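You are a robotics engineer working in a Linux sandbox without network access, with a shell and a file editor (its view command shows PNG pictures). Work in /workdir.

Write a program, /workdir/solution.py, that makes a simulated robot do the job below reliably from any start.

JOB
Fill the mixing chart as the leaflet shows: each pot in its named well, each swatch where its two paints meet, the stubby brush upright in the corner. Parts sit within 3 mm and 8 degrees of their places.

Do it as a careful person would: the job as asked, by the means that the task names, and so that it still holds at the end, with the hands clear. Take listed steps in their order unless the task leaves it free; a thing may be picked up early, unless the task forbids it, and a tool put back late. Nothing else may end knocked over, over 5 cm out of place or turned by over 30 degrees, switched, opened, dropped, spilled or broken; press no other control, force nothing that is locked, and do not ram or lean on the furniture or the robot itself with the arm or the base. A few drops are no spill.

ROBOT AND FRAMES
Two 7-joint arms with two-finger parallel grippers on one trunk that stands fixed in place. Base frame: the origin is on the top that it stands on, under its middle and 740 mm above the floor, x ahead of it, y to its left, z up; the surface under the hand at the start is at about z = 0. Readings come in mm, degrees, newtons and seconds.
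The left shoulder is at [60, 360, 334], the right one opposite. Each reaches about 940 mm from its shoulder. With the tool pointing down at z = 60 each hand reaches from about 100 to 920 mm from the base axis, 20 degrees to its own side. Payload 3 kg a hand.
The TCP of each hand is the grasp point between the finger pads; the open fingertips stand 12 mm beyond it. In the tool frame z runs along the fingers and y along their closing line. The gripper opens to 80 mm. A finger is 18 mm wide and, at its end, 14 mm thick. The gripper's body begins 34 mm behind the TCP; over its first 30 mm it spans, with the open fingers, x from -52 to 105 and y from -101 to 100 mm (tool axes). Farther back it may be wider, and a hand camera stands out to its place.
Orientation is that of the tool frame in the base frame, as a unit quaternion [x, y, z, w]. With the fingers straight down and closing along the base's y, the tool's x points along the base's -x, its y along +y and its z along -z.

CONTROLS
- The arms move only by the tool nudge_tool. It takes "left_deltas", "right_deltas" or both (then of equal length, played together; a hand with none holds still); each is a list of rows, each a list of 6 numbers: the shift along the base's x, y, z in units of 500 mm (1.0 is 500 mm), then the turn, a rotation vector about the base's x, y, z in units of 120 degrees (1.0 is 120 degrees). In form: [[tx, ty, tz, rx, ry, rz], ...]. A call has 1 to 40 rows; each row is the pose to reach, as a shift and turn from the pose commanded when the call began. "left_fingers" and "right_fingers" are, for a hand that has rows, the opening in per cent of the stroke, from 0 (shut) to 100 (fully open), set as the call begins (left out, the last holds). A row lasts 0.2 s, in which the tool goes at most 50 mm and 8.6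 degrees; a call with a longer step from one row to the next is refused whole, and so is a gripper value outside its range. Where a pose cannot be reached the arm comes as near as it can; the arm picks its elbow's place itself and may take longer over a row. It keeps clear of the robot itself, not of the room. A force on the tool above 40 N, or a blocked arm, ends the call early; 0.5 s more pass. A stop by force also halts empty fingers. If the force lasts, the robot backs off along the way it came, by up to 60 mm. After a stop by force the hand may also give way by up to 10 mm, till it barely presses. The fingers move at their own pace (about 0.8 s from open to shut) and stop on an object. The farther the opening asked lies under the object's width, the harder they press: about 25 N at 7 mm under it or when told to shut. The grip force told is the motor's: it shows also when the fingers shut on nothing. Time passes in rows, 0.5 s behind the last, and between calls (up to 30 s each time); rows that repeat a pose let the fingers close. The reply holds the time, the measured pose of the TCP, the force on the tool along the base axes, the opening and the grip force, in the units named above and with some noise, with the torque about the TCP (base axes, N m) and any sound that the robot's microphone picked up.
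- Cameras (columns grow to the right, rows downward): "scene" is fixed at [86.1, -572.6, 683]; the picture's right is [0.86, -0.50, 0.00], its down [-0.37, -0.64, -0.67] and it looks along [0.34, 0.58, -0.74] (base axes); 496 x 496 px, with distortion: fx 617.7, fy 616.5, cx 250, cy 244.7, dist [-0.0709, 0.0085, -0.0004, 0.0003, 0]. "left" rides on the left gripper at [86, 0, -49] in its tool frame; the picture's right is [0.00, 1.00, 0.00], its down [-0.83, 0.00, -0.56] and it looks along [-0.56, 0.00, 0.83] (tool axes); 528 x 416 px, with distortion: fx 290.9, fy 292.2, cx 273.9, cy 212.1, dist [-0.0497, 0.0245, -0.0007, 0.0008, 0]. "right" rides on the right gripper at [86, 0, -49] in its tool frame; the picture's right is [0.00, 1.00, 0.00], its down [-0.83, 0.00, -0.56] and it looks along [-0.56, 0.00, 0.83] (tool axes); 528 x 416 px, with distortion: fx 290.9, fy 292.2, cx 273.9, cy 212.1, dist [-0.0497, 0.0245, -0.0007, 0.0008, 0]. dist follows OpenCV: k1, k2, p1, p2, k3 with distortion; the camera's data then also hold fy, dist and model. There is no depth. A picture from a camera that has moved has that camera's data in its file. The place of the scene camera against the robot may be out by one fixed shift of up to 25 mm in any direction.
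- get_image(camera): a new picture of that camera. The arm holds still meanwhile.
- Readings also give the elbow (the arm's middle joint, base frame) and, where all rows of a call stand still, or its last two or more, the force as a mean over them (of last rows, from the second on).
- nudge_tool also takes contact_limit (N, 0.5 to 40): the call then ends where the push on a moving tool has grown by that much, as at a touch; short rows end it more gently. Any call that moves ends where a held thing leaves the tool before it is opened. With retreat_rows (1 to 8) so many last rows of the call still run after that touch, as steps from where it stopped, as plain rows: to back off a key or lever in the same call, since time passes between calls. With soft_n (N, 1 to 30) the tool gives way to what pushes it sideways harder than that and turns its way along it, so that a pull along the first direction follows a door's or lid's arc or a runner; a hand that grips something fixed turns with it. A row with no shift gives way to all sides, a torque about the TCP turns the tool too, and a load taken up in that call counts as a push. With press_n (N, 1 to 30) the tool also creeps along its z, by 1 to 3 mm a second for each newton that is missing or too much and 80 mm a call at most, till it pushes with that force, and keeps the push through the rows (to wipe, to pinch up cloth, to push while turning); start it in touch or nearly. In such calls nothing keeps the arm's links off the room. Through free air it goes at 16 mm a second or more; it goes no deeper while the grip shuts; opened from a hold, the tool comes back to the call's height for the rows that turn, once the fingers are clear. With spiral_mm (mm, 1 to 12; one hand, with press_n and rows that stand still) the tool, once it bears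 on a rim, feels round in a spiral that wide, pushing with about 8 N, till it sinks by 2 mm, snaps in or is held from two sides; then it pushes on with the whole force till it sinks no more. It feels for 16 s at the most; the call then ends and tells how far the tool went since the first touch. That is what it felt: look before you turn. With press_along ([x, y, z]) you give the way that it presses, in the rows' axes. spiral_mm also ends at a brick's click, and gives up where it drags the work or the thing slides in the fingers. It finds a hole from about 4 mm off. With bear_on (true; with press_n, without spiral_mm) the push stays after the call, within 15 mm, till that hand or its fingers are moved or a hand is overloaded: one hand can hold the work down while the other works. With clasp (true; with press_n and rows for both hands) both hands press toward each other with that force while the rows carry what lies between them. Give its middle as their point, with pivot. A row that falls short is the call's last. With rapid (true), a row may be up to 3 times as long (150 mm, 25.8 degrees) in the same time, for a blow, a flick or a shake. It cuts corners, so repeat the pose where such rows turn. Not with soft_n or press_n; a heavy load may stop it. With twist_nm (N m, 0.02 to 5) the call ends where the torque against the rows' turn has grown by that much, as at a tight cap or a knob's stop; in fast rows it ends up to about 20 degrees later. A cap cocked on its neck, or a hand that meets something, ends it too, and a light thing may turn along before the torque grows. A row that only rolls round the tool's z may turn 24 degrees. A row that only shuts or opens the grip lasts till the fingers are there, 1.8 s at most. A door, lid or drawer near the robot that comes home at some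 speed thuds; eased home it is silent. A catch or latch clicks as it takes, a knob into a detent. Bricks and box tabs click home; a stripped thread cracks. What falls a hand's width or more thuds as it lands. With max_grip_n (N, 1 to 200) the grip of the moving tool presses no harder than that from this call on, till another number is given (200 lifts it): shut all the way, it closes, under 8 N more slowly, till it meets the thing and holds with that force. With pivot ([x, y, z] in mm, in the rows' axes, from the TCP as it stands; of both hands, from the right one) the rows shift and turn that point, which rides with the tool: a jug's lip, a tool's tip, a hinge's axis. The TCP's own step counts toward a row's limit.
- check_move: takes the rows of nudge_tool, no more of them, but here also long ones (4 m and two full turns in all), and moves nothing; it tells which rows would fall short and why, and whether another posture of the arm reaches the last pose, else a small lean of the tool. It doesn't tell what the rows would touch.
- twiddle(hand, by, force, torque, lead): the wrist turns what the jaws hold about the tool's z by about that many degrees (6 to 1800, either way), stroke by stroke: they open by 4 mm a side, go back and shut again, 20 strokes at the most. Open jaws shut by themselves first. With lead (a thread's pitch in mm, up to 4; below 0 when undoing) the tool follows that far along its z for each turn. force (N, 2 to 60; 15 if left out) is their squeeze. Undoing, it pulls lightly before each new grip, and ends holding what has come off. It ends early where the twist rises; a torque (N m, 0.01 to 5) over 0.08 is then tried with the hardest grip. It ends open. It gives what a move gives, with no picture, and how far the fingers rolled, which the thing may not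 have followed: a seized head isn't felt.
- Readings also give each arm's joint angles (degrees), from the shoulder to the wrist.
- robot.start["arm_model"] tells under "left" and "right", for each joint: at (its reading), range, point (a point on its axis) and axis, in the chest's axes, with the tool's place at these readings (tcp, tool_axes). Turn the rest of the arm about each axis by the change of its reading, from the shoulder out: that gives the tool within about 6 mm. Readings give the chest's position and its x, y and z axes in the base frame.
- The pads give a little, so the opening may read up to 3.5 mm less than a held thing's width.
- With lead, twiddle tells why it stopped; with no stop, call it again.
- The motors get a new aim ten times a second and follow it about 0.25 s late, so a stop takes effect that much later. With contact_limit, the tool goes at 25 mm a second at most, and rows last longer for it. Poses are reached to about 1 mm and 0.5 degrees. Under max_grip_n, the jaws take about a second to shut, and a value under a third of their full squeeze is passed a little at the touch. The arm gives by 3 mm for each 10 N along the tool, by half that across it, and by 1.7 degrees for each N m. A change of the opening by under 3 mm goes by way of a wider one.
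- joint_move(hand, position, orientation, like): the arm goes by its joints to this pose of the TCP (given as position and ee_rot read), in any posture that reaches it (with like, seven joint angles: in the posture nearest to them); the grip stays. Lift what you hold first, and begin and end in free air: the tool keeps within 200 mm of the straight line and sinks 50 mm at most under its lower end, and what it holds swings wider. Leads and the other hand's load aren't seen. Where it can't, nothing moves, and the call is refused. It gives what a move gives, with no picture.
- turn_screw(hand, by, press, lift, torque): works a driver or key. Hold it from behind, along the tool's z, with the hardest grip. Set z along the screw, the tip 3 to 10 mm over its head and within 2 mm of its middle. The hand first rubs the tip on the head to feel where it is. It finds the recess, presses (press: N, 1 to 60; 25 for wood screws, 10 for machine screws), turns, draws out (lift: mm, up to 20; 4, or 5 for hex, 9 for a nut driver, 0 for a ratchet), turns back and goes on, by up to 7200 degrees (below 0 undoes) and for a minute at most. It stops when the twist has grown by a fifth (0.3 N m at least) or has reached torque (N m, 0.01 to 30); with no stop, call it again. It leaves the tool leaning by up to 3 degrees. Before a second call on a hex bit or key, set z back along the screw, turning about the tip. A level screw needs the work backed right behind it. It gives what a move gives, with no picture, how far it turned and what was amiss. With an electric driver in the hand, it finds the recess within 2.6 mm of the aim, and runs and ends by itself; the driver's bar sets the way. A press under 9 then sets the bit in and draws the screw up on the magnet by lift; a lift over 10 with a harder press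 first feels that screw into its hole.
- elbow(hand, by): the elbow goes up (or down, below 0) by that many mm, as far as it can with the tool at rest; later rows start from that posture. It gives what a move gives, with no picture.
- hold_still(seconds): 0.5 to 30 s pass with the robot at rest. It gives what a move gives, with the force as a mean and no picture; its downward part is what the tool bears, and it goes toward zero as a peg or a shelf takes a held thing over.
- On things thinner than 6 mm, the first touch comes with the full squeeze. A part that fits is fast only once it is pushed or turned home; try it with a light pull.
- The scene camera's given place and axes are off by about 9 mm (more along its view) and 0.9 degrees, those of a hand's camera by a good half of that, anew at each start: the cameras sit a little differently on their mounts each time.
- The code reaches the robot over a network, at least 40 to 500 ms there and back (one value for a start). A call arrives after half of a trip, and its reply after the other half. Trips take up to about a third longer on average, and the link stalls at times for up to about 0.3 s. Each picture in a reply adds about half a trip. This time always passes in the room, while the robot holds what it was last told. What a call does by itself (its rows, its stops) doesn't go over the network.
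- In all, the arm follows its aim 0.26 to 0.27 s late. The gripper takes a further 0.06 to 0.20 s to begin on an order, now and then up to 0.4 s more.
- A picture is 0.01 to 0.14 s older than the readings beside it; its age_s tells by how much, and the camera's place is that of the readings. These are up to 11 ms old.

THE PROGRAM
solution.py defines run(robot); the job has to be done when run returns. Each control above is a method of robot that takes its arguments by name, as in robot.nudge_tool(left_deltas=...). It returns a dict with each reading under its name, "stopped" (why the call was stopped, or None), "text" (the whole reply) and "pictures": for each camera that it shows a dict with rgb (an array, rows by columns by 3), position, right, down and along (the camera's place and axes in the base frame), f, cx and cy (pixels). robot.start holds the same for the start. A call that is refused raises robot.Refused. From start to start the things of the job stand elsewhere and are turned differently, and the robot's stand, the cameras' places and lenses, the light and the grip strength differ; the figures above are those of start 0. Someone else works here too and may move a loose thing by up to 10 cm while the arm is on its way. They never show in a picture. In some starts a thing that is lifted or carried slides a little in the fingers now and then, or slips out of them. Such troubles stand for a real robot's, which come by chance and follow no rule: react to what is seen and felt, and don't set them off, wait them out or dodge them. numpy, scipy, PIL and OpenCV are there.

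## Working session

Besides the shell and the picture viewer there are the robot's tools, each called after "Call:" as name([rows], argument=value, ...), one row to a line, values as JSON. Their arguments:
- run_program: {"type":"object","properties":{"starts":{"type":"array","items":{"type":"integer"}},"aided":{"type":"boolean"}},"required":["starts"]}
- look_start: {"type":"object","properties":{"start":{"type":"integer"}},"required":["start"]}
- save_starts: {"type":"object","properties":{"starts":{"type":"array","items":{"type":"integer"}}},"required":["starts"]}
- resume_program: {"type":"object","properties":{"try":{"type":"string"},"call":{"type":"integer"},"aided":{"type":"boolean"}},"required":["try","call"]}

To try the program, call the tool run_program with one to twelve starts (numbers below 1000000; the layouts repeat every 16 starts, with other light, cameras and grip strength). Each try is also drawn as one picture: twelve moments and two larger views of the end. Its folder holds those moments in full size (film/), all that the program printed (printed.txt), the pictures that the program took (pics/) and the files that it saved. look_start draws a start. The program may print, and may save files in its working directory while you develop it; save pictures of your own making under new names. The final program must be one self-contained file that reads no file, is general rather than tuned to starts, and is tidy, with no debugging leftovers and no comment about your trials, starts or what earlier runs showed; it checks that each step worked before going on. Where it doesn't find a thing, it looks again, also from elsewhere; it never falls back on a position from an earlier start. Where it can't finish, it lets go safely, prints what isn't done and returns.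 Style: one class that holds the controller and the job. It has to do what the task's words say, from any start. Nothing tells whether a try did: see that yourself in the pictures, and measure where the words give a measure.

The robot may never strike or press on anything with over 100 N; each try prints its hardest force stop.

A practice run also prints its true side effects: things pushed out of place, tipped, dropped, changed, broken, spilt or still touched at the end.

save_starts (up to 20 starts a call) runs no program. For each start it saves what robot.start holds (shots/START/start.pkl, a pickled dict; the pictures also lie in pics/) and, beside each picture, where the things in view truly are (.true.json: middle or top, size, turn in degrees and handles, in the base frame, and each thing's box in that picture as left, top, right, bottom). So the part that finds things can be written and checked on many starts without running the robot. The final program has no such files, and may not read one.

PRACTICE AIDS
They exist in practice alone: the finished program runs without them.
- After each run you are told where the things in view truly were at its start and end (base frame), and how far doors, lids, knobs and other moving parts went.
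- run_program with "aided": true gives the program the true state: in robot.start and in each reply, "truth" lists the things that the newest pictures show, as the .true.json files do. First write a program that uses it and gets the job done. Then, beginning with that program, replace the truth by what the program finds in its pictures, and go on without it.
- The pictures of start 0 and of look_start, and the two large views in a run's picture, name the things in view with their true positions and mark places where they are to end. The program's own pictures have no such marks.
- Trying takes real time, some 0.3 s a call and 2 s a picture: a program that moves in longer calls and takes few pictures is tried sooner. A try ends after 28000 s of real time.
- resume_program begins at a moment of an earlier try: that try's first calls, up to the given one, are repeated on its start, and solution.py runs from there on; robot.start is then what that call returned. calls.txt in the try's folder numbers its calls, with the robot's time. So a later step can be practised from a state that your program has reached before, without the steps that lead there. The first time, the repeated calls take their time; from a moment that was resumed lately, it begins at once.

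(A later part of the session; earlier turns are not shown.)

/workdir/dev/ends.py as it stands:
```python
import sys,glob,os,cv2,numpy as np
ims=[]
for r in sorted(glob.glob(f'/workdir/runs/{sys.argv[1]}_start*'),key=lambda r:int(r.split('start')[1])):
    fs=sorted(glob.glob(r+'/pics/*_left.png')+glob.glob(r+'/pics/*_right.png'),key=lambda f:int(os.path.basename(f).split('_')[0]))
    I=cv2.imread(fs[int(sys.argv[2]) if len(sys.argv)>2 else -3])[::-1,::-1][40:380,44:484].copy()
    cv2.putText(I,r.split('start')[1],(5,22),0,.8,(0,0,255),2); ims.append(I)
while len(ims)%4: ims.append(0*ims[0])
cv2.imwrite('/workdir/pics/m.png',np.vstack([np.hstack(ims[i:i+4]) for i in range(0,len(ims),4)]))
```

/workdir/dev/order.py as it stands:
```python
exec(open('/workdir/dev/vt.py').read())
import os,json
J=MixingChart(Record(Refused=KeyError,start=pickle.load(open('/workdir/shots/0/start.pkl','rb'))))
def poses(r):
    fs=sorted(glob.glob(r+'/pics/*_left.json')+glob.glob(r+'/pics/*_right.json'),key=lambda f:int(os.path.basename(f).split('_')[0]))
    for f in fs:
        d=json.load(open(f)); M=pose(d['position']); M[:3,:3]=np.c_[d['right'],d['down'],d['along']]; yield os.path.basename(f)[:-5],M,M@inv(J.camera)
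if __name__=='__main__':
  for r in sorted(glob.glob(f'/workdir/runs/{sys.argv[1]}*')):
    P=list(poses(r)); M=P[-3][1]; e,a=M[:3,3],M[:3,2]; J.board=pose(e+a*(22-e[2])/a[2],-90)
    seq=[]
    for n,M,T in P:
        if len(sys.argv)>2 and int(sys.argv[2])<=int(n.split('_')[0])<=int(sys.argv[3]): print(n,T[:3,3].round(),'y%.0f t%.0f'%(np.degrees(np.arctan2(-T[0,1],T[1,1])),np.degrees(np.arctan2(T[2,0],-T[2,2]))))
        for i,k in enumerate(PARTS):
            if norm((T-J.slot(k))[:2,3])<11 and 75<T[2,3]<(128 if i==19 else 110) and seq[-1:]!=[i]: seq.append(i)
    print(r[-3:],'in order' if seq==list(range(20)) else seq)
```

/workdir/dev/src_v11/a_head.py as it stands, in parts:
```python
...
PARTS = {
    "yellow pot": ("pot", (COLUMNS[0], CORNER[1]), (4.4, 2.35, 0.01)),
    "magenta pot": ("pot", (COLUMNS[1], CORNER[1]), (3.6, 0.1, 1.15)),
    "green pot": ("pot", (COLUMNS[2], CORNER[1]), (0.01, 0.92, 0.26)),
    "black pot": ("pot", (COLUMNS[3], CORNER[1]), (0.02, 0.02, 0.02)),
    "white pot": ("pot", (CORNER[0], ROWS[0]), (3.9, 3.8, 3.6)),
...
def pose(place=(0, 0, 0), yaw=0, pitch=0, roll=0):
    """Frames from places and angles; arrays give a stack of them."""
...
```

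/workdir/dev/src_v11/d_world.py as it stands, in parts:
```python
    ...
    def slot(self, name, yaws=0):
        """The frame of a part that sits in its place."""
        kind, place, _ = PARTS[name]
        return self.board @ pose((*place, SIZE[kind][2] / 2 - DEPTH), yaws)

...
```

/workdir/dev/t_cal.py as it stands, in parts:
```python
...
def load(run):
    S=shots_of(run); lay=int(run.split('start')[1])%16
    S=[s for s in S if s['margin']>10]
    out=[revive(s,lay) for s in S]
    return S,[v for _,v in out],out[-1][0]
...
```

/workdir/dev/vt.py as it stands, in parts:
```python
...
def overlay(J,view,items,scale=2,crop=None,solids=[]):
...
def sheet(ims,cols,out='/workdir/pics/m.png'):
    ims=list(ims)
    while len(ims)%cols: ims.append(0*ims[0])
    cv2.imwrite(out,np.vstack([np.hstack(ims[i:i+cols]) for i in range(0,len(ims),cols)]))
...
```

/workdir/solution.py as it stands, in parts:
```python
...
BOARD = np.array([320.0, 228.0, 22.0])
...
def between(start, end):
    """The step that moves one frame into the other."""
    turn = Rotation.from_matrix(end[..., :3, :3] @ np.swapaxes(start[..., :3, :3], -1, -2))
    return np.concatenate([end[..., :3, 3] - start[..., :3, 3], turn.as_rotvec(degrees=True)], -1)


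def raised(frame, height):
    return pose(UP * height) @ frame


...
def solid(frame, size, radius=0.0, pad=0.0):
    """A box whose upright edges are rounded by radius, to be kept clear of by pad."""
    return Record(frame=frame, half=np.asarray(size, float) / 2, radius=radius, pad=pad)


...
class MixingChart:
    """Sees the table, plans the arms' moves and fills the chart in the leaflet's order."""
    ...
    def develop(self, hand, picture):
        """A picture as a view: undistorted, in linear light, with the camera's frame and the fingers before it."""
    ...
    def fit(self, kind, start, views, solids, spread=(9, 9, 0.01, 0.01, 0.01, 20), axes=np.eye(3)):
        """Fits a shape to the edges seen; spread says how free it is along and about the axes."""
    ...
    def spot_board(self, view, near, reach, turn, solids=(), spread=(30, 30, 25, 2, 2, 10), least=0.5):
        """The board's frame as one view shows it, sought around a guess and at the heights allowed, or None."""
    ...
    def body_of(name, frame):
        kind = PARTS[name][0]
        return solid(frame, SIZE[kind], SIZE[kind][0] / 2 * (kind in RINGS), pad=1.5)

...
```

```bash
cd /workdir && md5sum solution.py dev/final_v11.py && python3 dev/order.py 036 && python3 dev/measure.py 036 && python3 dev/ends.py 036
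```

```text
855cdb846734961bfe82122618b1c65b  solution.py
855cdb846734961bfe82122618b1c65b  dev/final_v11.py
239 in order
240 in order
241 [0, 1, 2, 3, 4, 5, 6, 7, 8, 9, 10, 12, 11, 12, 13, 14, 15, 16, 17, 18, 19]
242 in order
243 in order
244 in order
245 in order
246 in order
247 in order
248 in order
249 in order
250 in order
239 mm [0.9 0.8 0.8 0.8] deg [2.5 1.9 1.5 0.1] sup [0.74 0.68 0.71 0.72]
240 mm [1.2 0.6 1.5 0.6] deg [2.2 1.  1.2 0.3] sup [0.77 0.71 0.73 0.76]
241 mm [0.8 0.7 0.8 0.5] deg [2.8 0.7 1.4 0.2] sup [0.6  0.63 0.69 0.72]
242 mm [1.  1.1 1.  0.8] deg [0.7 1.5 1.4 0.2] sup [0.77 0.67 0.71 0.74]
243 mm [0.9 1.1 1.4 0.6] deg [2.6 1.6 0.9 0.1] sup [0.68 0.71 0.81 0.72]
244 mm [0.9 0.7 1.5 1.5] deg [2.1 2.4 2.  2.8] sup [0.65 0.67 0.64 0.5 ]
245 mm [0.8 0.4 0.9 0.9] deg [2.  0.8 1.1 0.3] sup [0.73 0.75 0.75 0.74]
246 mm [0.9 1.6 1.2 1. ] deg [4.  3.8 1.  0.4] sup [0.69 0.69 0.7  0.7 ]
247 mm [0.8 0.9 1.2 0.6] deg [4.7 1.8 2.7 0.2] sup [0.66 0.72 0.58 0.75]
248 mm [1.2 0.7 3.3 0.6] deg [4.2 1.3 5.6 0.2] sup [0.6  0.65 0.6  0.72]
249 mm [0.6 0.8 1.9 0.8] deg [0.9 0.8 4.  0.2] sup [0.77 0.73 0.71 0.77]
250 mm [1.3 0.7 0.7 0.9] deg [2.8 1.5 1.2 0.2] sup [0.75 0.7  0.75 0.75]
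```

```bash
cd /workdir && cat dev/order.py; echo ------; cat dev/measure.py; echo -----; cat dev/ends.py; echo; ls; ls -d */036* 2>/dev/null
```

```text
exec(open('/workdir/dev/vt.py').read())
import os,json
J=MixingChart(Record(Refused=KeyError,start=pickle.load(open('/workdir/shots/0/start.pkl','rb'))))
def poses(r):
    fs=sorted(glob.glob(r+'/pics/*_left.json')+glob.glob(r+'/pics/*_right.json'),key=lambda f:int(os.path.basename(f).split('_')[0]))
    for f in fs:
        d=json.load(open(f)); M=pose(d['position']); M[:3,:3]=np.c_[d['right'],d['down'],d['along']]; yield os.path.basename(f)[:-5],M,M@inv(J.camera)
if __name__=='__main__':
  for r in sorted(glob.glob(f'/workdir/runs/{sys.argv[1]}*')):
    P=list(poses(r)); M=P[-3][1]; e,a=M[:3,3],M[:3,2]; J.board=pose(e+a*(22-e[2])/a[2],-90)
    seq=[]
    for n,M,T in P:
        if len(sys.argv)>2 and int(sys.argv[2])<=int(n.split('_')[0])<=int(sys.argv[3]): print(n,T[:3,3].round(),'y%.0f t%.0f'%(np.degrees(np.arctan2(-T[0,1],T[1,1])),np.degrees(np.arctan2(T[2,0],-T[2,2]))))
        for i,k in enumerate(PARTS):
            if norm((T-J.slot(k))[:2,3])<11 and 75<T[2,3]<(128 if i==19 else 110) and seq[-1:]!=[i]: seq.append(i)
    print(r[-3:],'in order' if seq==list(range(20)) else seq)
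------
exec(open('/workdir/dev/vt.py').read())
import os,json
for r in sorted(glob.glob(f'/workdir/runs/{sys.argv[1]}_start*')):
    n=int(r.split('start')[1])
    J=MixingChart(Record(Refused=KeyError,start=pickle.load(open(f'/workdir/shots/{n%16}/start.pkl','rb'))))
    fs=sorted(glob.glob(r+'/pics/*_left.png')+glob.glob(r+'/pics/*_right.png'),key=lambda f:int(os.path.basename(f).split('_')[0]))
    def tcp(f):
        d=json.load(open(f[:-3]+'json')); M=pose(d['position']); M[:3,:3]=np.c_[d['right'],d['down'],d['along']]; return d,M@inv(J.camera)
    def view(f,w):
        d,T=tcp(f); d['rgb']=cv2.imread(f)[:,:,::-1].copy(); h='left' if 'left' in f else 'right'
        J.state.update({h+'_position':T[:3,3],h+'_ee_rot':Rotation.from_matrix(T[:3,:3]).as_quat(),h+'_width':w}); return J.develop(h,d)
    def align(v):
        for reach in (32,8):
            s=J.spot_board(v,J.board,reach,2,list(bodies.values()),least=0.2); v.frame=J.board@inv(s)@v.frame
        return v
    V=[view(f,80) for f in fs[-3:]]
    e,a=V[0].frame[:3,3],V[0].frame[:3,2]; J.board=pose(e+a*(22-e[2])/a[2],-90)
    bodies={k:J.body_of(k,J.slot(k)) for k in PARTS}
    V=[align(v) for v in V]; out=[]
    for k in list(PARTS)[-4:]:
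        f=next(f for f in fs[-4::-1] if norm((tcp(f)[1]-J.slot(k))[:3,3]*(1,1,.15))<25)
        F,s=J.fit(PARTS[k][0],J.slot(k),V+[align(view(f,35))],[b for o,b in bodies.items() if o!=k]+[solid(raised(J.board,-11),BOARD)],(9,9,9,15,15,20))
        L=inv(J.slot(k))@F; ang=np.degrees(np.arccos(min(1,L[2,2]))) if PARTS[k][0] in RINGS else norm(between(pose(),L)[3:])
        out.append((norm(L[:3,3]),ang,s))
    A=np.array(out); print(n,'mm',A[:,0].round(1),'deg',A[:,1].round(1),'sup',A[:,2])
-----
import sys,glob,os,cv2,numpy as np
ims=[]
for r in sorted(glob.glob(f'/workdir/runs/{sys.argv[1]}_start*'),key=lambda r:int(r.split('start')[1])):
    fs=sorted(glob.glob(r+'/pics/*_left.png')+glob.glob(r+'/pics/*_right.png'),key=lambda f:int(os.path.basename(f).split('_')[0]))
    I=cv2.imread(fs[int(sys.argv[2]) if len(sys.argv)>2 else -3])[::-1,::-1][40:380,44:484].copy()
    cv2.putText(I,r.split('start')[1],(5,22),0,.8,(0,0,255),2); ims.append(I)
while len(ims)%4: ims.append(0*ims[0])
cv2.imwrite('/workdir/pics/m.png',np.vstack([np.hstack(ims[i:i+4]) for i in range(0,len(ims),4)]))

__pycache__
build.sh
dev
keep
mont.py
pics
runs
shots
solution.py
src
start0
runs/036_start239
runs/036_start240
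runs/036_start241
runs/036_start242
runs/036_start243
runs/036_start244
runs/036_start245
runs/036_start246
runs/036_start247
runs/036_start248
runs/036_start249
runs/036_start250
```

View /workdir/pics/m.png

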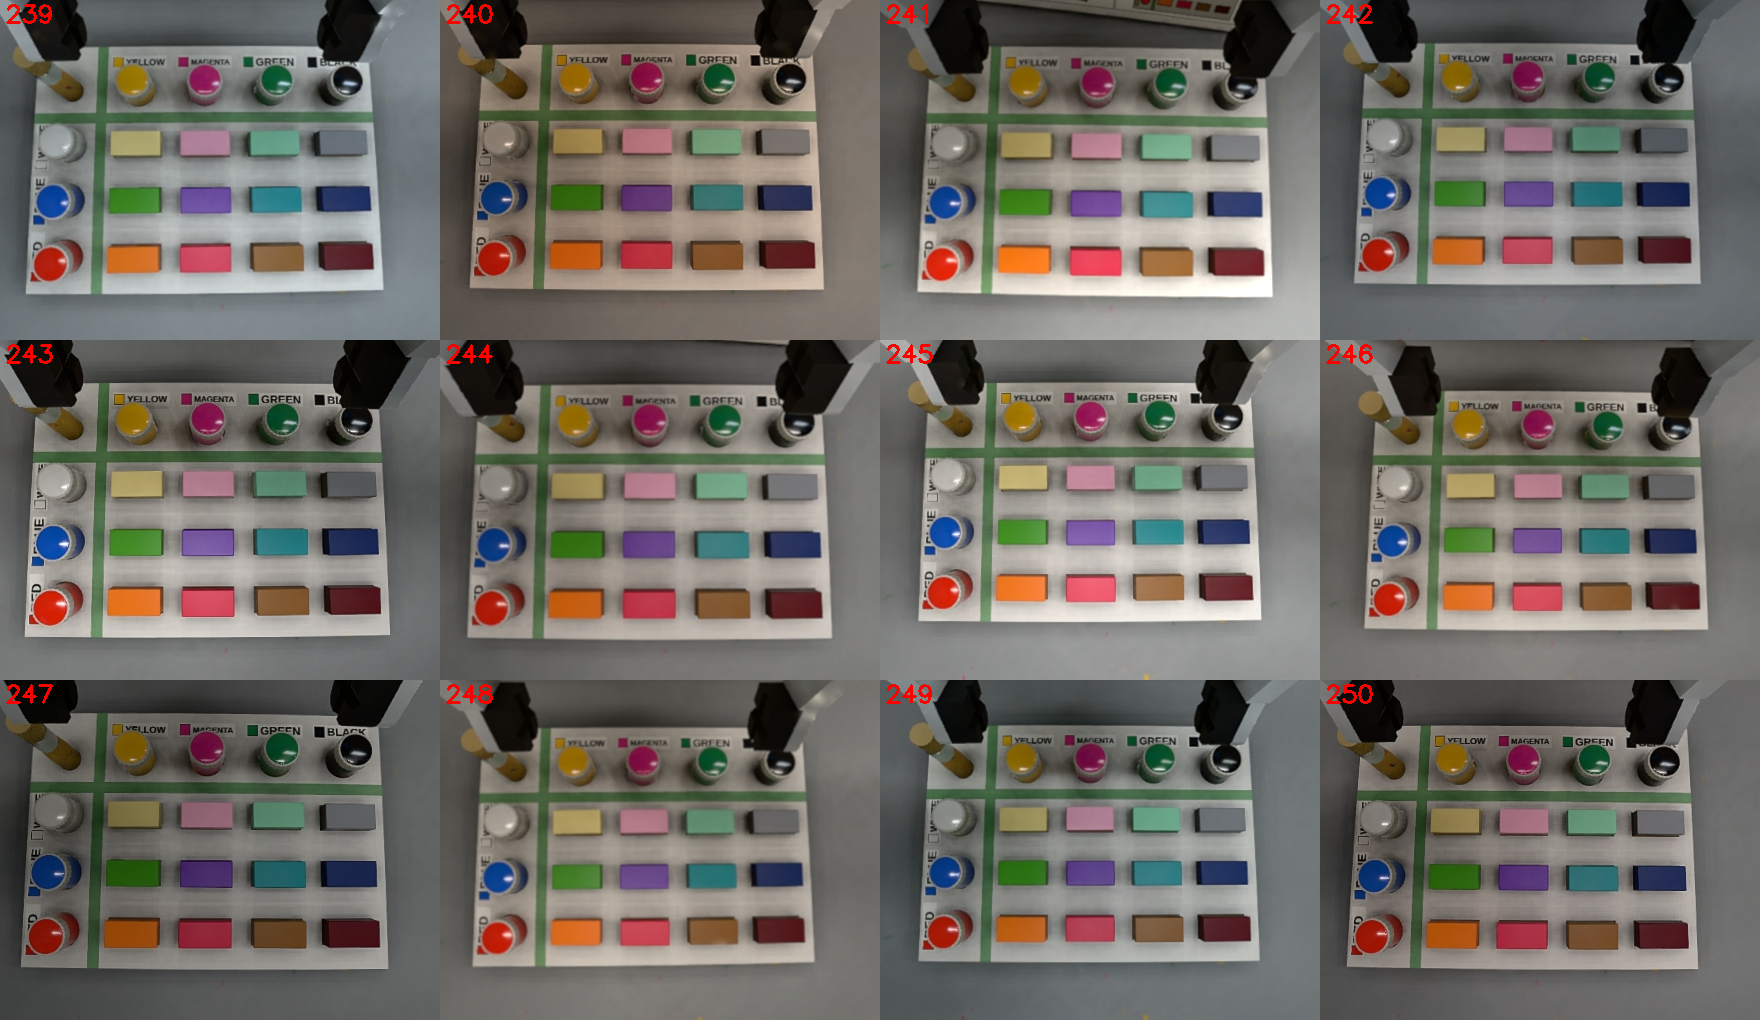

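```bash
cd /workdir && cat runs/036_start241/printed.txt; python3 - <<'E'
import sys
sys.argv=['x','036_start241']
src=open('/workdir/dev/order.py').read().split("if __name__")[0]
exec(src)
r='/workdir/runs/036_start241'
P=list(poses(r)); M=P[-3][1]; e,a=M[:3,3],M[:3,2]; J.board=pose(e+a*(22-e[2])/a[2],-90)
for n,M,T in P:
    for i,k in enumerate(PARTS):
        if norm((T-J.slot(k))[:2,3])<11 and 75<T[2,3]<110 and 9<=i<=13: print(n,i,k,T[:3,3].round(),norm((T-J.slot(k))[:2,3]).round(1))
E
```

```text
Trouble: the white pot slipped out of the fingers.
Trouble: the fingers got no hold of the white pot.
Trouble: the red pot slipped out of the fingers.
Trouble: the cream swatch slipped out of the fingers.
Trouble: the leaf green swatch slipped out of the fingers.
Trouble: the leaf green swatch slipped out of the fingers.
Trouble: the brush slipped out of the fingers.
The chart is complete.
428_right 9 mint swatch [370. 109.  86.] 1.7
436_right 9 mint swatch [372. 110.  87.] 2.2
471_left 10 grey swatch [372.  47.  87.] 1.7
484_left 10 grey swatch [372.  46.  87.] 0.7
517_left 12 violet swatch [321. 168.  89.] 1.9
555_left 11 leaf green swatch [321. 233.  89.] 1.6
563_left 11 leaf green swatch [321. 233.  86.] 1.0
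580_right 12 violet swatch [320. 171.  86.] 1.5
590_right 12 violet swatch [319. 171.  86.] 3.2
601_right 13 teal swatch [321. 110.  88.] 2.1
607_right 13 teal swatch [319. 110.  86.] 3.5
```

```bash
cd /workdir && python3 - <<'E'
import glob,os,cv2,numpy as np
rows=[]
for n in (248,247,243):
    r=f'/workdir/runs/036_start{n}'
    fs=sorted(glob.glob(r+'/pics/*_left.png')+glob.glob(r+'/pics/*_right.png'),key=lambda f:int(os.path.basename(f).split('_')[0]))
    print(n,[os.path.basename(f) for f in fs[-14:]])
fs=sorted(glob.glob('/workdir/runs/036_start248/pics/*_left.png')+glob.glob('/workdir/runs/036_start248/pics/*_right.png'),key=lambda f:int(os.path.basename(f).split('_')[0]))
ims=[]
for f in fs[-16:]:
    I=cv2.imread(f)[::-1,::-1].copy(); cv2.putText(I,os.path.basename(f),(5,22),0,.7,(0,0,255),2); ims.append(I)
cv2.imwrite('pics/m2.png',np.vstack([np.hstack(ims[i:i+4]) for i in range(0,16,4)]))
E
```

```text
248 ['564_right.png', '570_right.png', '574_right.png', '581_right.png', '594_right.png', '602_left.png', '609_left.png', '615_left.png', '619_left.png', '626_left.png', '633_left.png', '640_right.png', '643_right.png', '647_right.png']
247 ['466_right.png', '474_left.png', '481_left.png', '487_left.png', '491_left.png', '499_left.png', '505_left.png', '511_left.png', '519_left.png', '523_left.png', '529_left.png', '534_left.png', '537_left.png', '540_left.png']
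243 ['543_right.png', '548_right.png', '555_right.png', '558_right.png', '564_right.png', '571_left.png', '579_left.png', '587_left.png', '591_left.png', '598_left.png', '604_left.png', '612_right.png', '615_right.png', '619_right.png']
```

View /workdir/pics/m2.png

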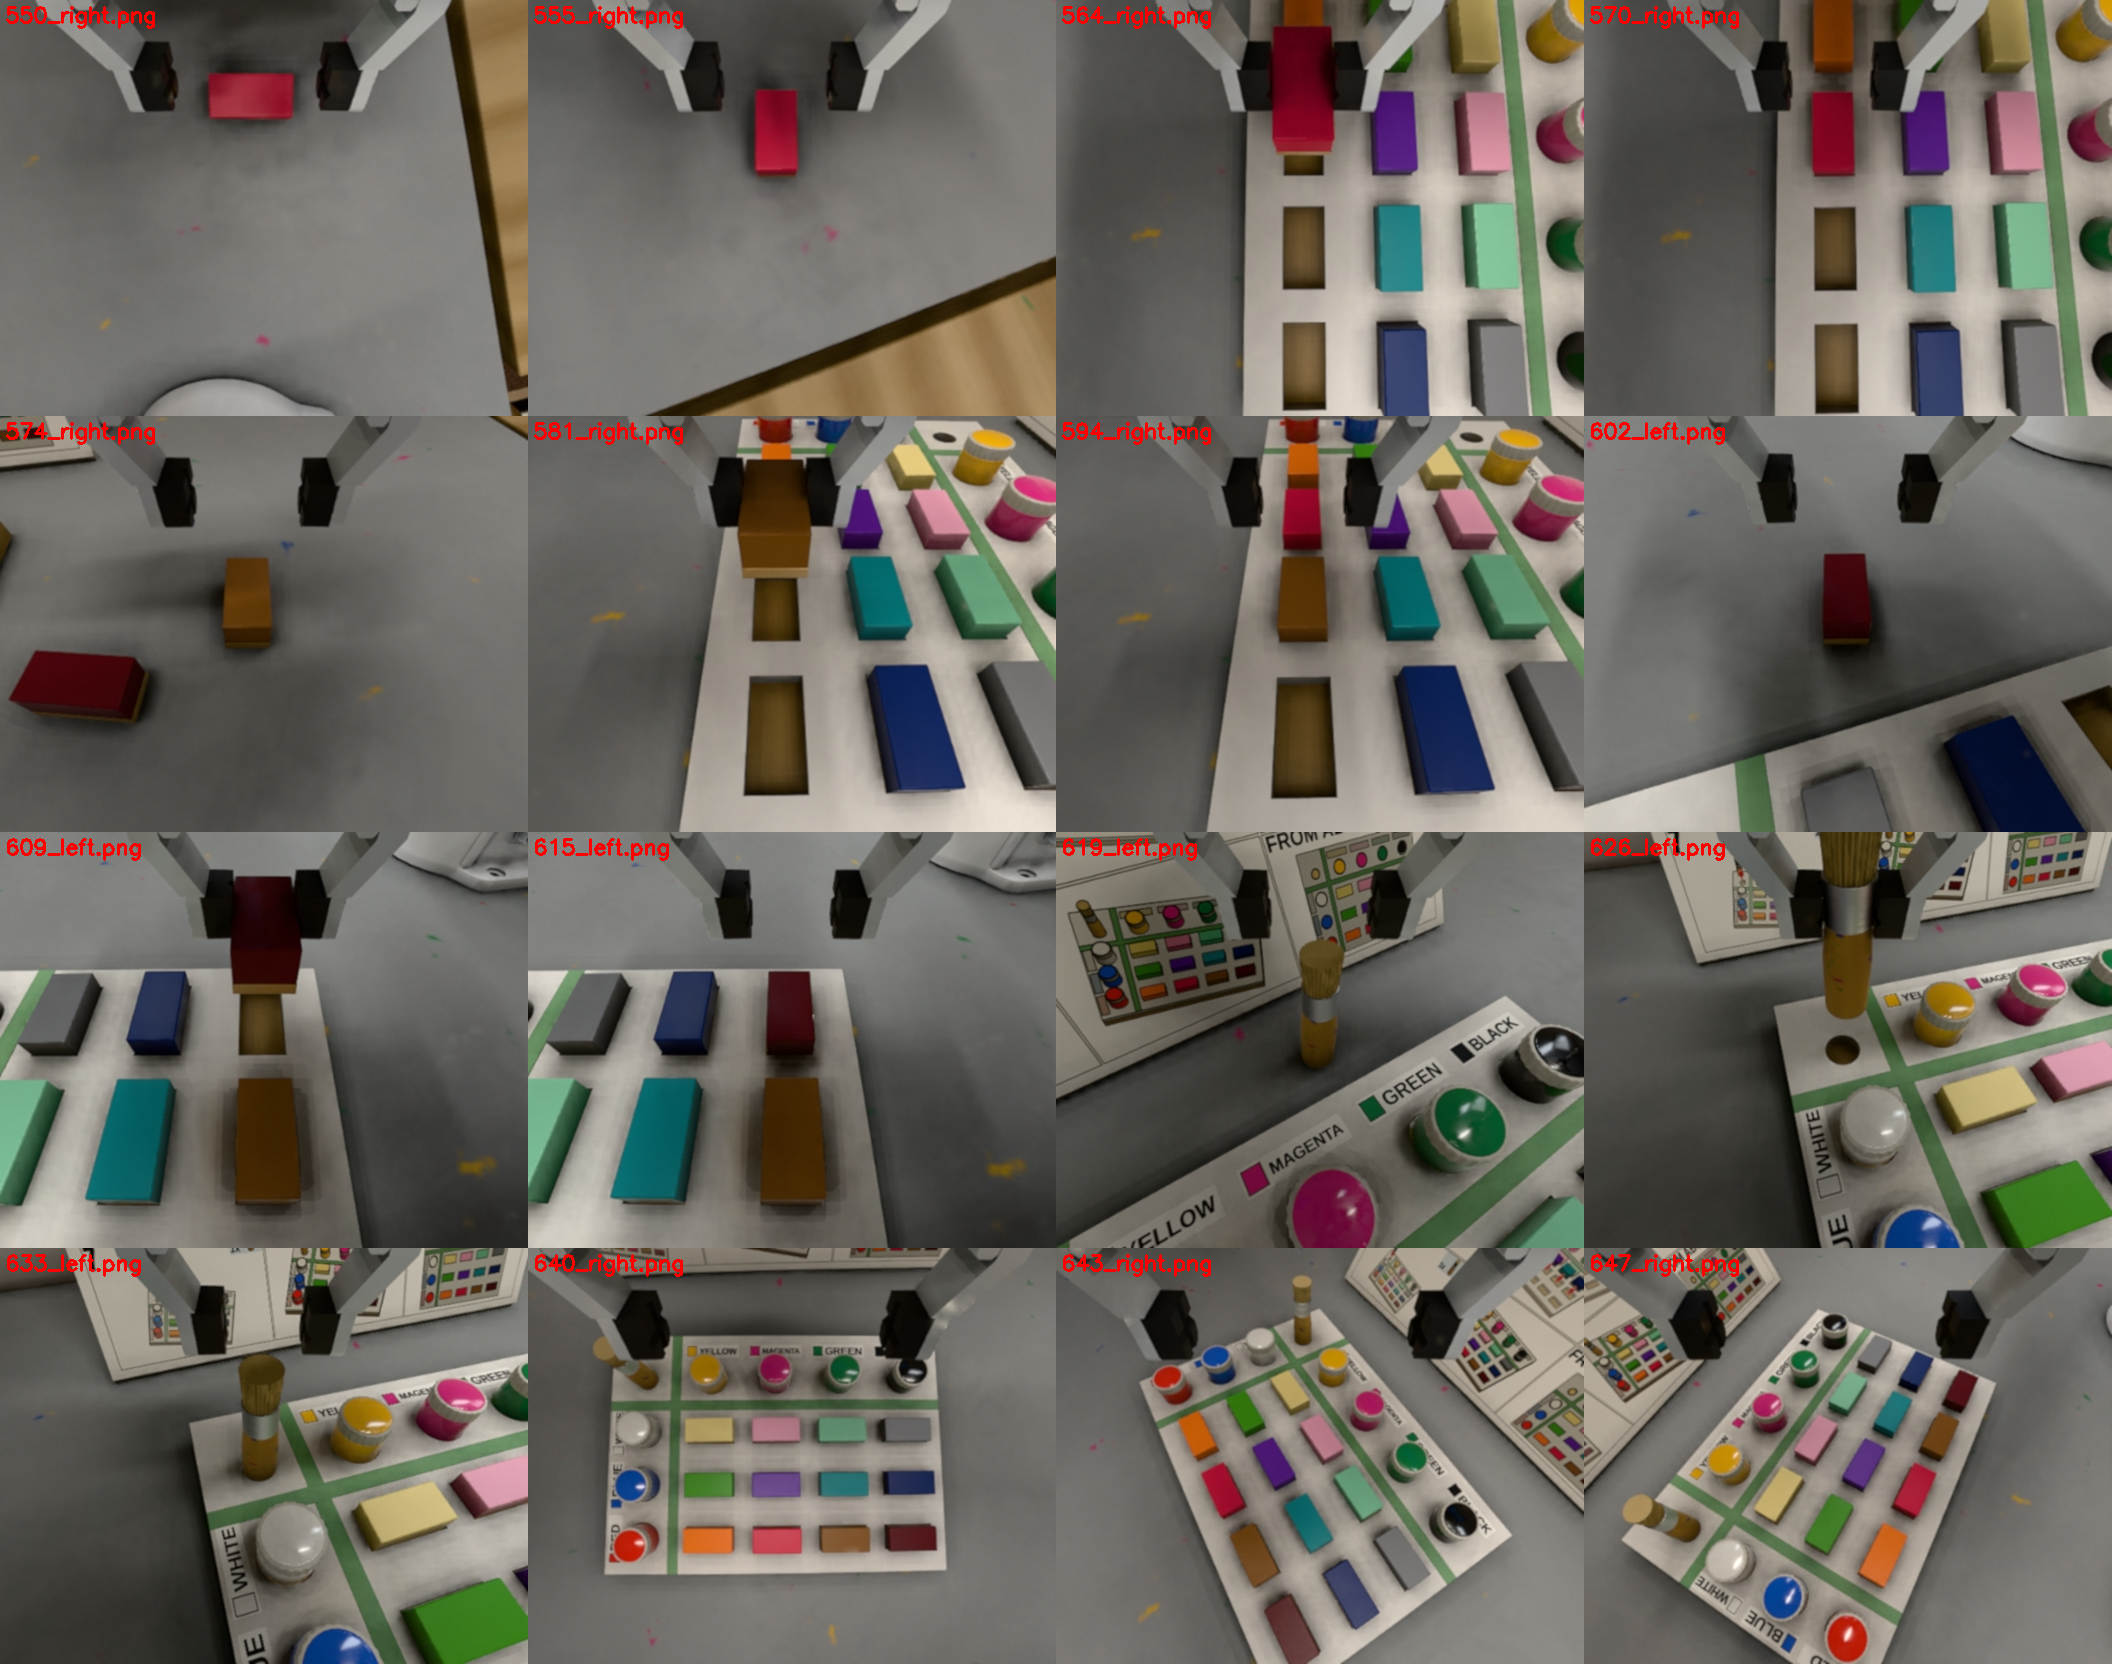

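```bash
cd /workdir && cat dev/vt.py | head -30; grep -n "def \|^class " solution.py | head -170
```

```text
import sys,glob,pickle,time; sys.path.insert(0,'/workdir/dev')
exec(''.join(open(f).read() for f in sorted(glob.glob('/workdir/src/[a-y]_*.py'))))
np.set_printoptions(precision=2,suppress=True,linewidth=170)
def mk(J,h,r,im):
    J.state.update(r); return J.develop(h,im['pictures'][h])
def yaw_of(T): return np.degrees(np.arctan2(T[1,0],T[0,0]))
def overlay(J,view,items,scale=2,crop=None,solids=[]):
    I=(np.clip(view.light/np.percentile(view.light,99),0,1)**(1/2.2)*255).astype(np.uint8)[:,:,::-1]
    I=cv2.resize(I,None,fx=scale,fy=scale,interpolation=cv2.INTER_CUBIC)
    for kind,T in items:
        _,px,n,sh=J.trace(view,kind,T[None],solids)
        for p in px[0][sh[0]]: cv2.circle(I,tuple(np.round(((p+.5)*scale-.5)*16).astype(int)),16,(0,255,255),-1,cv2.LINE_AA,4)
    if crop:
        c=(J.project(view,items[0][1][:3,3])*scale).astype(int); I=cv2.getRectSubPix(I,(crop,crop),tuple(map(float,c)))
    return I[::-1,::-1].copy()
def sheet(ims,cols,out='/workdir/pics/m.png'):
    ims=list(ims)
    while len(ims)%cols: ims.append(0*ims[0])
    cv2.imwrite(out,np.vstack([np.hstack(ims[i:i+cols]) for i in range(0,len(ims),cols)]))
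def shots_of(run):
    """(shot metadata, picture) pairs of a debug run"""
    import os,json
    S=pickle.load(open(f'/workdir/runs/{run}/shots.pkl','rb'))
    files=sorted(glob.glob(f'/workdir/runs/{run}/pics/*_left.png')+glob.glob(f'/workdir/runs/{run}/pics/*_right.png'),key=lambda f:int(os.path.basename(f).split('_')[0]))
    files=[f for f in files if not os.path.basename(f).startswith('000')]
    if len(files)!=len(S): print('MISMATCH',len(files),len(S))
    for s,f in zip(S,files):
        s['file']=f; s['pic']=dict(s['pic'],rgb=cv2.imread(f)[:,:,::-1].copy())
    return S
def revive(s,start=0):
76:def pose(place=(0, 0, 0), yaw=0, pitch=0, roll=0):
85:def apply(frame, points):
89:def moved(frame, step):
97:def between(start, end):
103:def raised(frame, height):
107:def level_axes(tool):
113:def bearing(vector):
117:def unit(vectors):
121:def grid(*axes):
125:def span(reach, step):
129:def solid(frame, size, radius=0.0, pad=0.0):
134:def block(low, high, **shape):
138:class MixingChart:
141:    def __init__(self, robot):
158:    def draw_shapes():
162:        def rectangle(middle, size, gap, face=None):
171:        def circle(middle, radius, gap, face=None):
199:    def draw_skins():
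216:    def outline(self, kind, frames, eye):
233:    def develop(self, hand, picture):
248:    def project(view, points):
253:    def sample(image, pixels):
257:    def visible(self, view, points, solids):
263:        def hidden(targets, which, slack):
275:    def trace(self, view, kind, frames, solids):
283:    def edge_field(view, scale):
295:    def support(self, kind, frames, views, solids, shifts=np.zeros((1, 3)), grain=1.0):
312:    def search(self, kind, frames, views, solids, shifts, grain=1.0):
318:    def match_edges(self, view, kind, frame, solids, reach):
338:    def lever(points, rates, origin):
343:    def solve(rates, offsets, weights, prior, drift, width):
351:    def fit(self, kind, start, views, solids, spread=(9, 9, 0.01, 0.01, 0.01, 20), axes=np.eye(3)):
362:    def refine(self, kind, start, views, solids):
371:    def spot_board(self, view, near, reach, turn, solids=(), spread=(30, 30, 25, 2, 2, 10), least=0.5):
384:    def calibrate(self, views, reach):
390:        def unpack(x):
394:        def gaps(board, fixes):
397:        def misfit(x):
405:    def correct(self, views):
411:    def bounds(self):
417:    def fixtures(self):
438:    def solids(self, but=None):
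443:    def body_of(name, frame):
447:    def slot(self, name, yaws=0):
452:    def seated(self, name):
459:    def vacant(self, name):
465:    def lowest(kind, frames):
472:    def settled(self, kind, frame):
479:    def over_board(self, points, border=0.0):
482:    def move_board(self, seen):
490:    def table_points(self, gap):
495:    def tiles(self, near, reach):
502:    def colour_costs(self, kind, frames, views, solids):
530:    def rests(self, kind, tumbled):
540:    def identify(self, kind, frame, views, solids):
552:    def views_of(self, point, views, solids, count):
558:    def clutter(self, tile, views):
568:    def has_room(self, kind, frame):
571:    def scan(self, views, tiles, least, tumbled=False):
575:        def accept(bar):
596:    def lose(self, name):
599:    def track(self, name, views, least):
611:    def review(self, views, needed=(), least=0.45):
621:    def sort_names(self, views):
632:    def distance(points, solids):
643:    def spot_leaflet(self, view, slack):
655:    def spot_line(self, views, frames):
664:    def call(self, control, **arguments):
677:    def tool(self, hand):
682:    def joints(self, hand):
685:    def forward(self, hand, joints):
700:    def inverse(self, hand, goals, seeds, rounds=30):
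717:    def seeds(self, hand, goals, swing=0):
729:    def arm_spheres(self, hand, joints):
741:    def hand_spheres(self, width, load=None):
755:    def other_arm(self, hand):
763:    def hand_room(self, frames, spheres, solids):
766:    def arm_room(self, hand, joints):
775:    def postures(self, hand, goals, spheres, solids, lift=0.0):
797:    def home(self, hand):
802:    def route(self, hand, goal, joints, barred):
808:        def room(path):
811:        def clear(i, j):
846:    def note_aim(self, goal, stopped):
853:    def swing(self, hand, goal, like):
861:    def follow(self, hand, goal, joints):
875:    def travel(self, hand, goal, joints):
887:    def park(self, hand):
891:    def nudge(self, rows, **options):
894:    def slide(self, goal, pace=25.0, **limits):
902:    def set_fingers(self, width):
905:    def look(self):
909:    def look_at(self, point, distance, yaw=0.0, slant=0.0, hand=None):
930:    def find_board(self):
940:    def find_room(self):
951:    def measure_room(self, ahead, right, left):
960:    def study_board(self, views):
971:    def get_ready(self):
992:    def survey(self, views, yaw, slant):
1000:    def seek(self, name, last, turn=0):
1015:    def follow_board(self, views):
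1027:    def check_board(self, views):
1036:    def closing_lines(self, name):
1049:    def grasp_point(self, name, tilt):
1059:    def grasps(self, name, tilts, skews, shifts, gaps, short):
1083:    def free_spots(self, hand, name):
1097:    def choose(self, hand, load, frames, costs, start):
1106:    def layover(self, hand, load, start, limit):
1127:    def destination(self, hand, load, start, aside, limit=np.inf):
1133:    def plan(self, name, aside=False):
1155:    def make_way(self, name, spot, seated):
1162:    def next_step(self, name, staged):
1176:    def pick(self, plan):
1204:    def rise(self):
1210:    def gauge(self, view):
1232:    def insert(self, slot):
1254:    def set_down(self):
1260:    def release(self):
1265:    def deliver(self, aside):
1291:    def let_go(self):
1300:    def recover(self):
1317:    def place(self, name):
1339:    def fill(self):
1350:    def inspect(self):
1360:    def report(trouble):
1363:    def finish(self):
1373:    def run(self):
1387:def run(robot):
```

```bash
cd /workdir && python3 - <<'E'
import glob,os,cv2,numpy as np
r='/workdir/runs/036_start241'
fs=sorted(glob.glob(r+'/pics/*_left.png')+glob.glob(r+'/pics/*_right.png'),key=lambda f:int(os.path.basename(f).split('_')[0]))
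fs=[f for f in fs if 484<=int(os.path.basename(f).split('_')[0])<=565]
print(len(fs))
ims=[]
for f in fs[:16]:
    I=cv2.imread(f)[::-1,::-1].copy(); cv2.putText(I,os.path.basename(f),(5,22),0,.7,(0,0,255),2); ims.append(cv2.resize(I,None,fx=.8,fy=.8,interpolation=cv2.INTER_AREA))
while len(ims)%4: ims.append(0*ims[0])
cv2.imwrite('pics/m2.png',np.vstack([np.hstack(ims[i:i+4]) for i in range(0,len(ims),4)]))
E
```

```text
14
```

View /workdir/pics/m2.png

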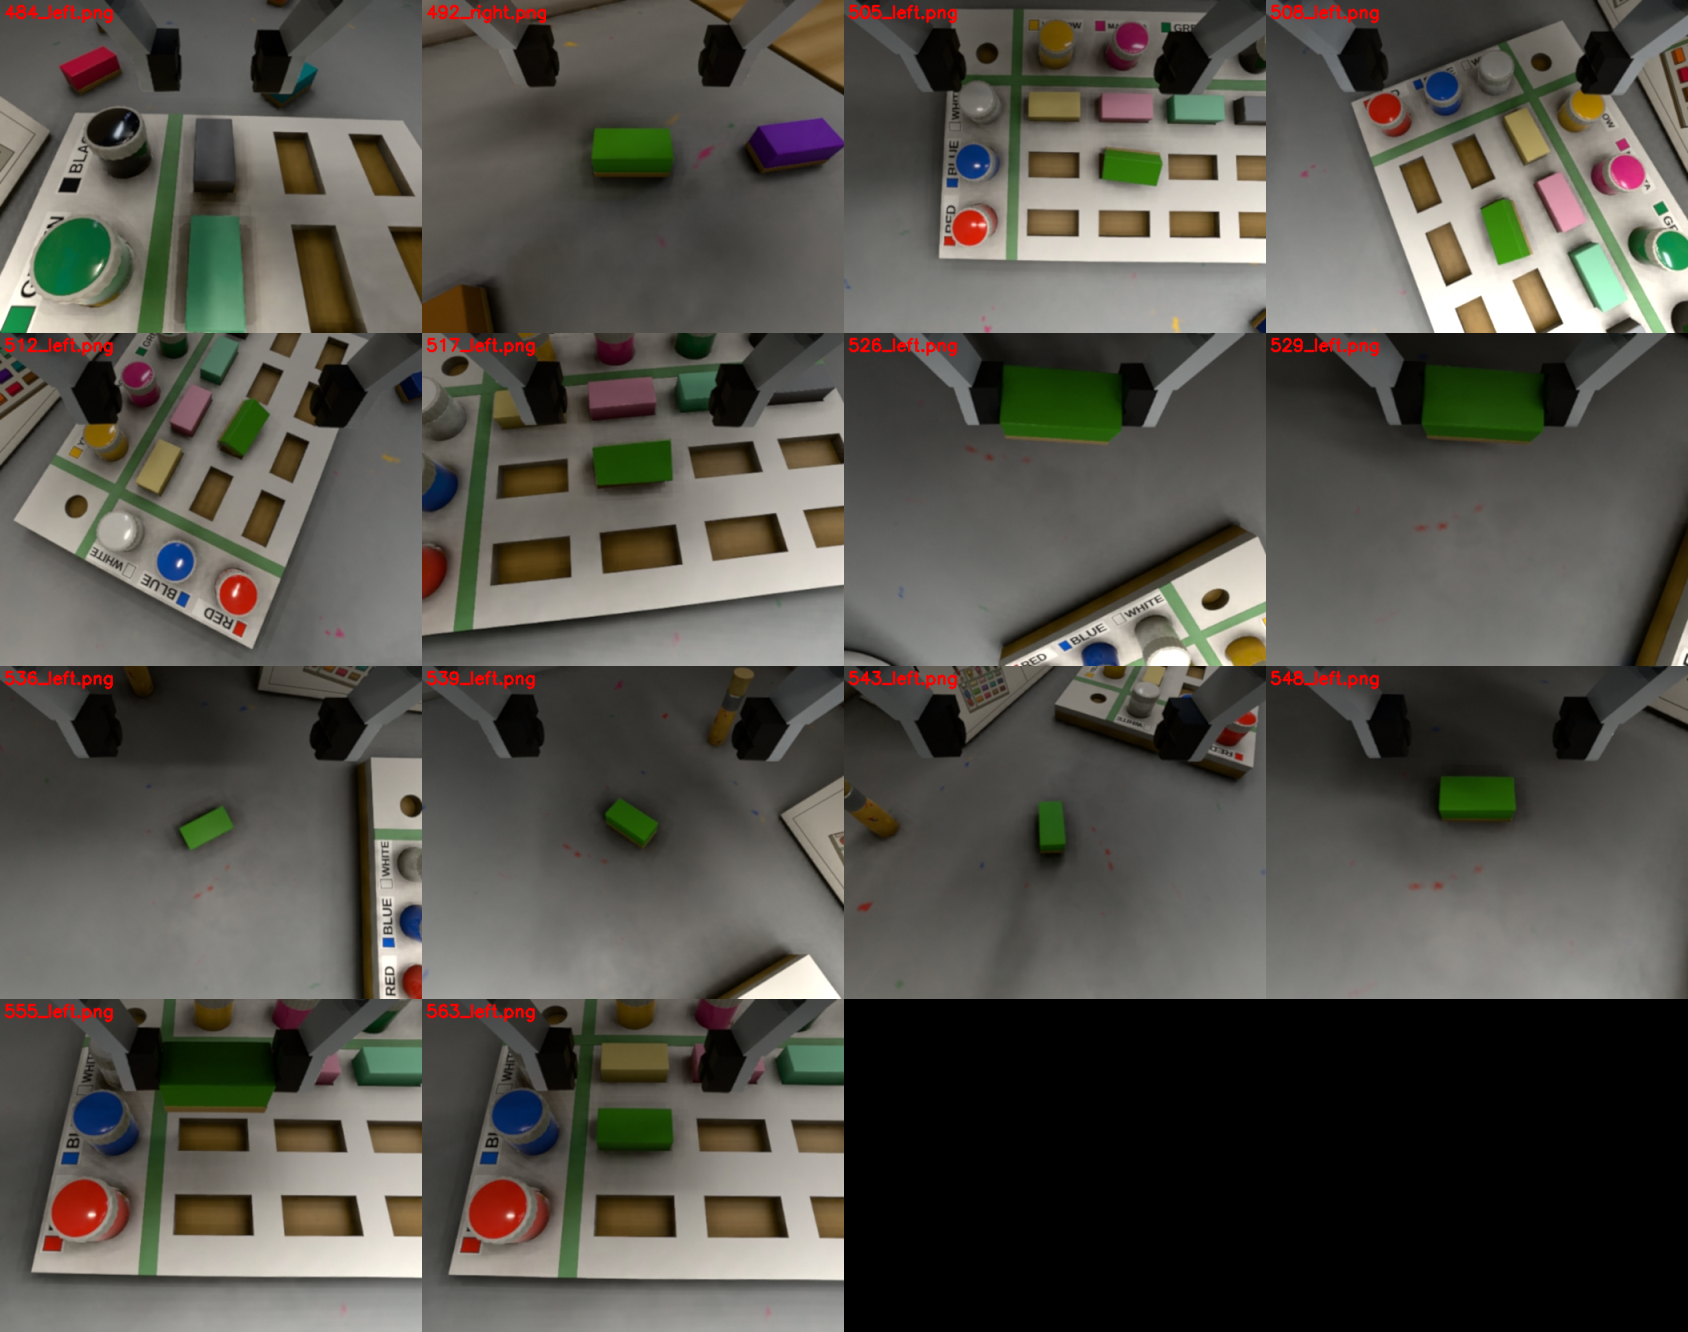

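```bash
cd /workdir && cat > dev/m248.py <<'E'
exec(open('/workdir/dev/vt.py').read())
import os,json
r='/workdir/runs/'+sys.argv[1]; n=int(r.split('start')[1]); k=list(PARTS)[int(sys.argv[2])]
J=MixingChart(Record(Refused=KeyError,start=pickle.load(open(f'/workdir/shots/{n%16}/start.pkl','rb'))))
fs=sorted(glob.glob(r+'/pics/*_left.png')+glob.glob(r+'/pics/*_right.png'),key=lambda f:int(os.path.basename(f).split('_')[0]))
def tcp(f):
    d=json.load(open(f[:-3]+'json')); M=pose(d['position']); M[:3,:3]=np.c_[d['right'],d['down'],d['along']]; return d,M@inv(J.camera)
def view(f,w):
    d,T=tcp(f); d['rgb']=cv2.imread(f)[:,:,::-1].copy(); h='left' if 'left' in f else 'right'
    J.state.update({h+'_position':T[:3,3],h+'_ee_rot':Rotation.from_matrix(T[:3,:3]).as_quat(),h+'_width':w}); return J.develop(h,d)
def align(v):
    for reach in (32,8):
        s=J.spot_board(v,J.board,reach,2,list(bodies.values()),least=0.2); v.frame=J.board@inv(s)@v.frame
    return v
V=[view(f,80) for f in fs[-3:]]
e,a=V[0].frame[:3,3],V[0].frame[:3,2]; J.board=pose(e+a*(22-e[2])/a[2],-90)
bodies={k:J.body_of(k,J.slot(k)) for k in PARTS}
V=[align(v) for v in V]
f=next(f for f in fs[-4::-1] if norm((tcp(f)[1]-J.slot(k))[:3,3]*(1,1,.15))<25)
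close=align(view(f,35)); S=[b for o,b in bodies.items() if o!=k]+[solid(raised(J.board,-11),BOARD)]
for label,W in (('all',V+[close]),('three end views',V),('0,1',V[:2]),('0,2',V[::2]),('1,2',V[1:])):
    F,s=J.fit(PARTS[k][0],J.slot(k),W,S,(9,9,9,15,15,20))
    print(k,label,between(pose(),inv(J.slot(k))@F),round(s,2))
ims=[overlay(J,v,[(PARTS[o][0],J.slot(o)) for o in [k]+[o for o in PARTS if o!=k]],scale=5 if v is not close else 3,crop=440,solids=[solid(raised(J.board,-11),BOARD)]) for v in V+[close]]
sheet(ims,4,'/workdir/pics/m2.png')
E
python3 dev/m248.py 036_start248 18; sed -n 608,616p runs/036_start248/calls.txt | cut -c1-250;  sed -n 1232,1253p solution.py
```

```text
maroon swatch all [-0.66  0.99  3.06 -4.64 -2.95 -1.06] 0.6
maroon swatch three end views [-0.01  0.05  0.02  4.77  1.31  0.33] 0.46
maroon swatch 0,1 [-1.93  0.71  4.38 -4.51  2.55 -0.84] 0.54
maroon swatch 0,2 [-0.49  0.07  0.88  1.86  1.34  0.06] 0.5
maroon swatch 1,2 [-0.81  0.48  2.84 -5.73 -1.81 -0.01] 0.59
    def insert(self, slot):
        """Lowers the held part into its place, feeling for it where it meets the rim; tells whether it went in."""
        name, tool = self.load.name, slot @ inv(self.load.grip)
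        axes, offsets = level_axes(tool), grid(span(4, 0.25), span(4, 0.25), 0)
        bias = self.biases.setdefault((self.active, PARTS[name][0]), np.zeros(3))
        belief = np.exp(-norm((offsets - bias) / (2, 1.1, 1), axis=1) ** 2)
        for _ in range(4):
            aim = pose(axes @ offsets[belief.argmax()]) @ tool
            if self.slide(raised(aim, DEPTH + 3.5), contact_limit=6):
                return False
            if not self.slide(raised(aim, -2.5), 2.5, contact_limit=3.5):
                self.load.sure = False
                return False
            *landed, height = (self.frames[name] - slot)[:3, 3] @ axes
            if height < 3:
                bias[:2] += 0.4 * (landed - bias[:2])
                return True
            belief *= 1 - 0.9 * np.exp(-(norm(offsets[:, :2] - landed, axis=1) / 0.9) ** 2)
        self.nudge(np.zeros((2, 6)), press_n=3, spiral_mm=4, press_along=[0, 0, -1])
        self.aim = self.tool(self.active)
        return self.frames[name][2, 3] - slot[2, 3] < 3
```

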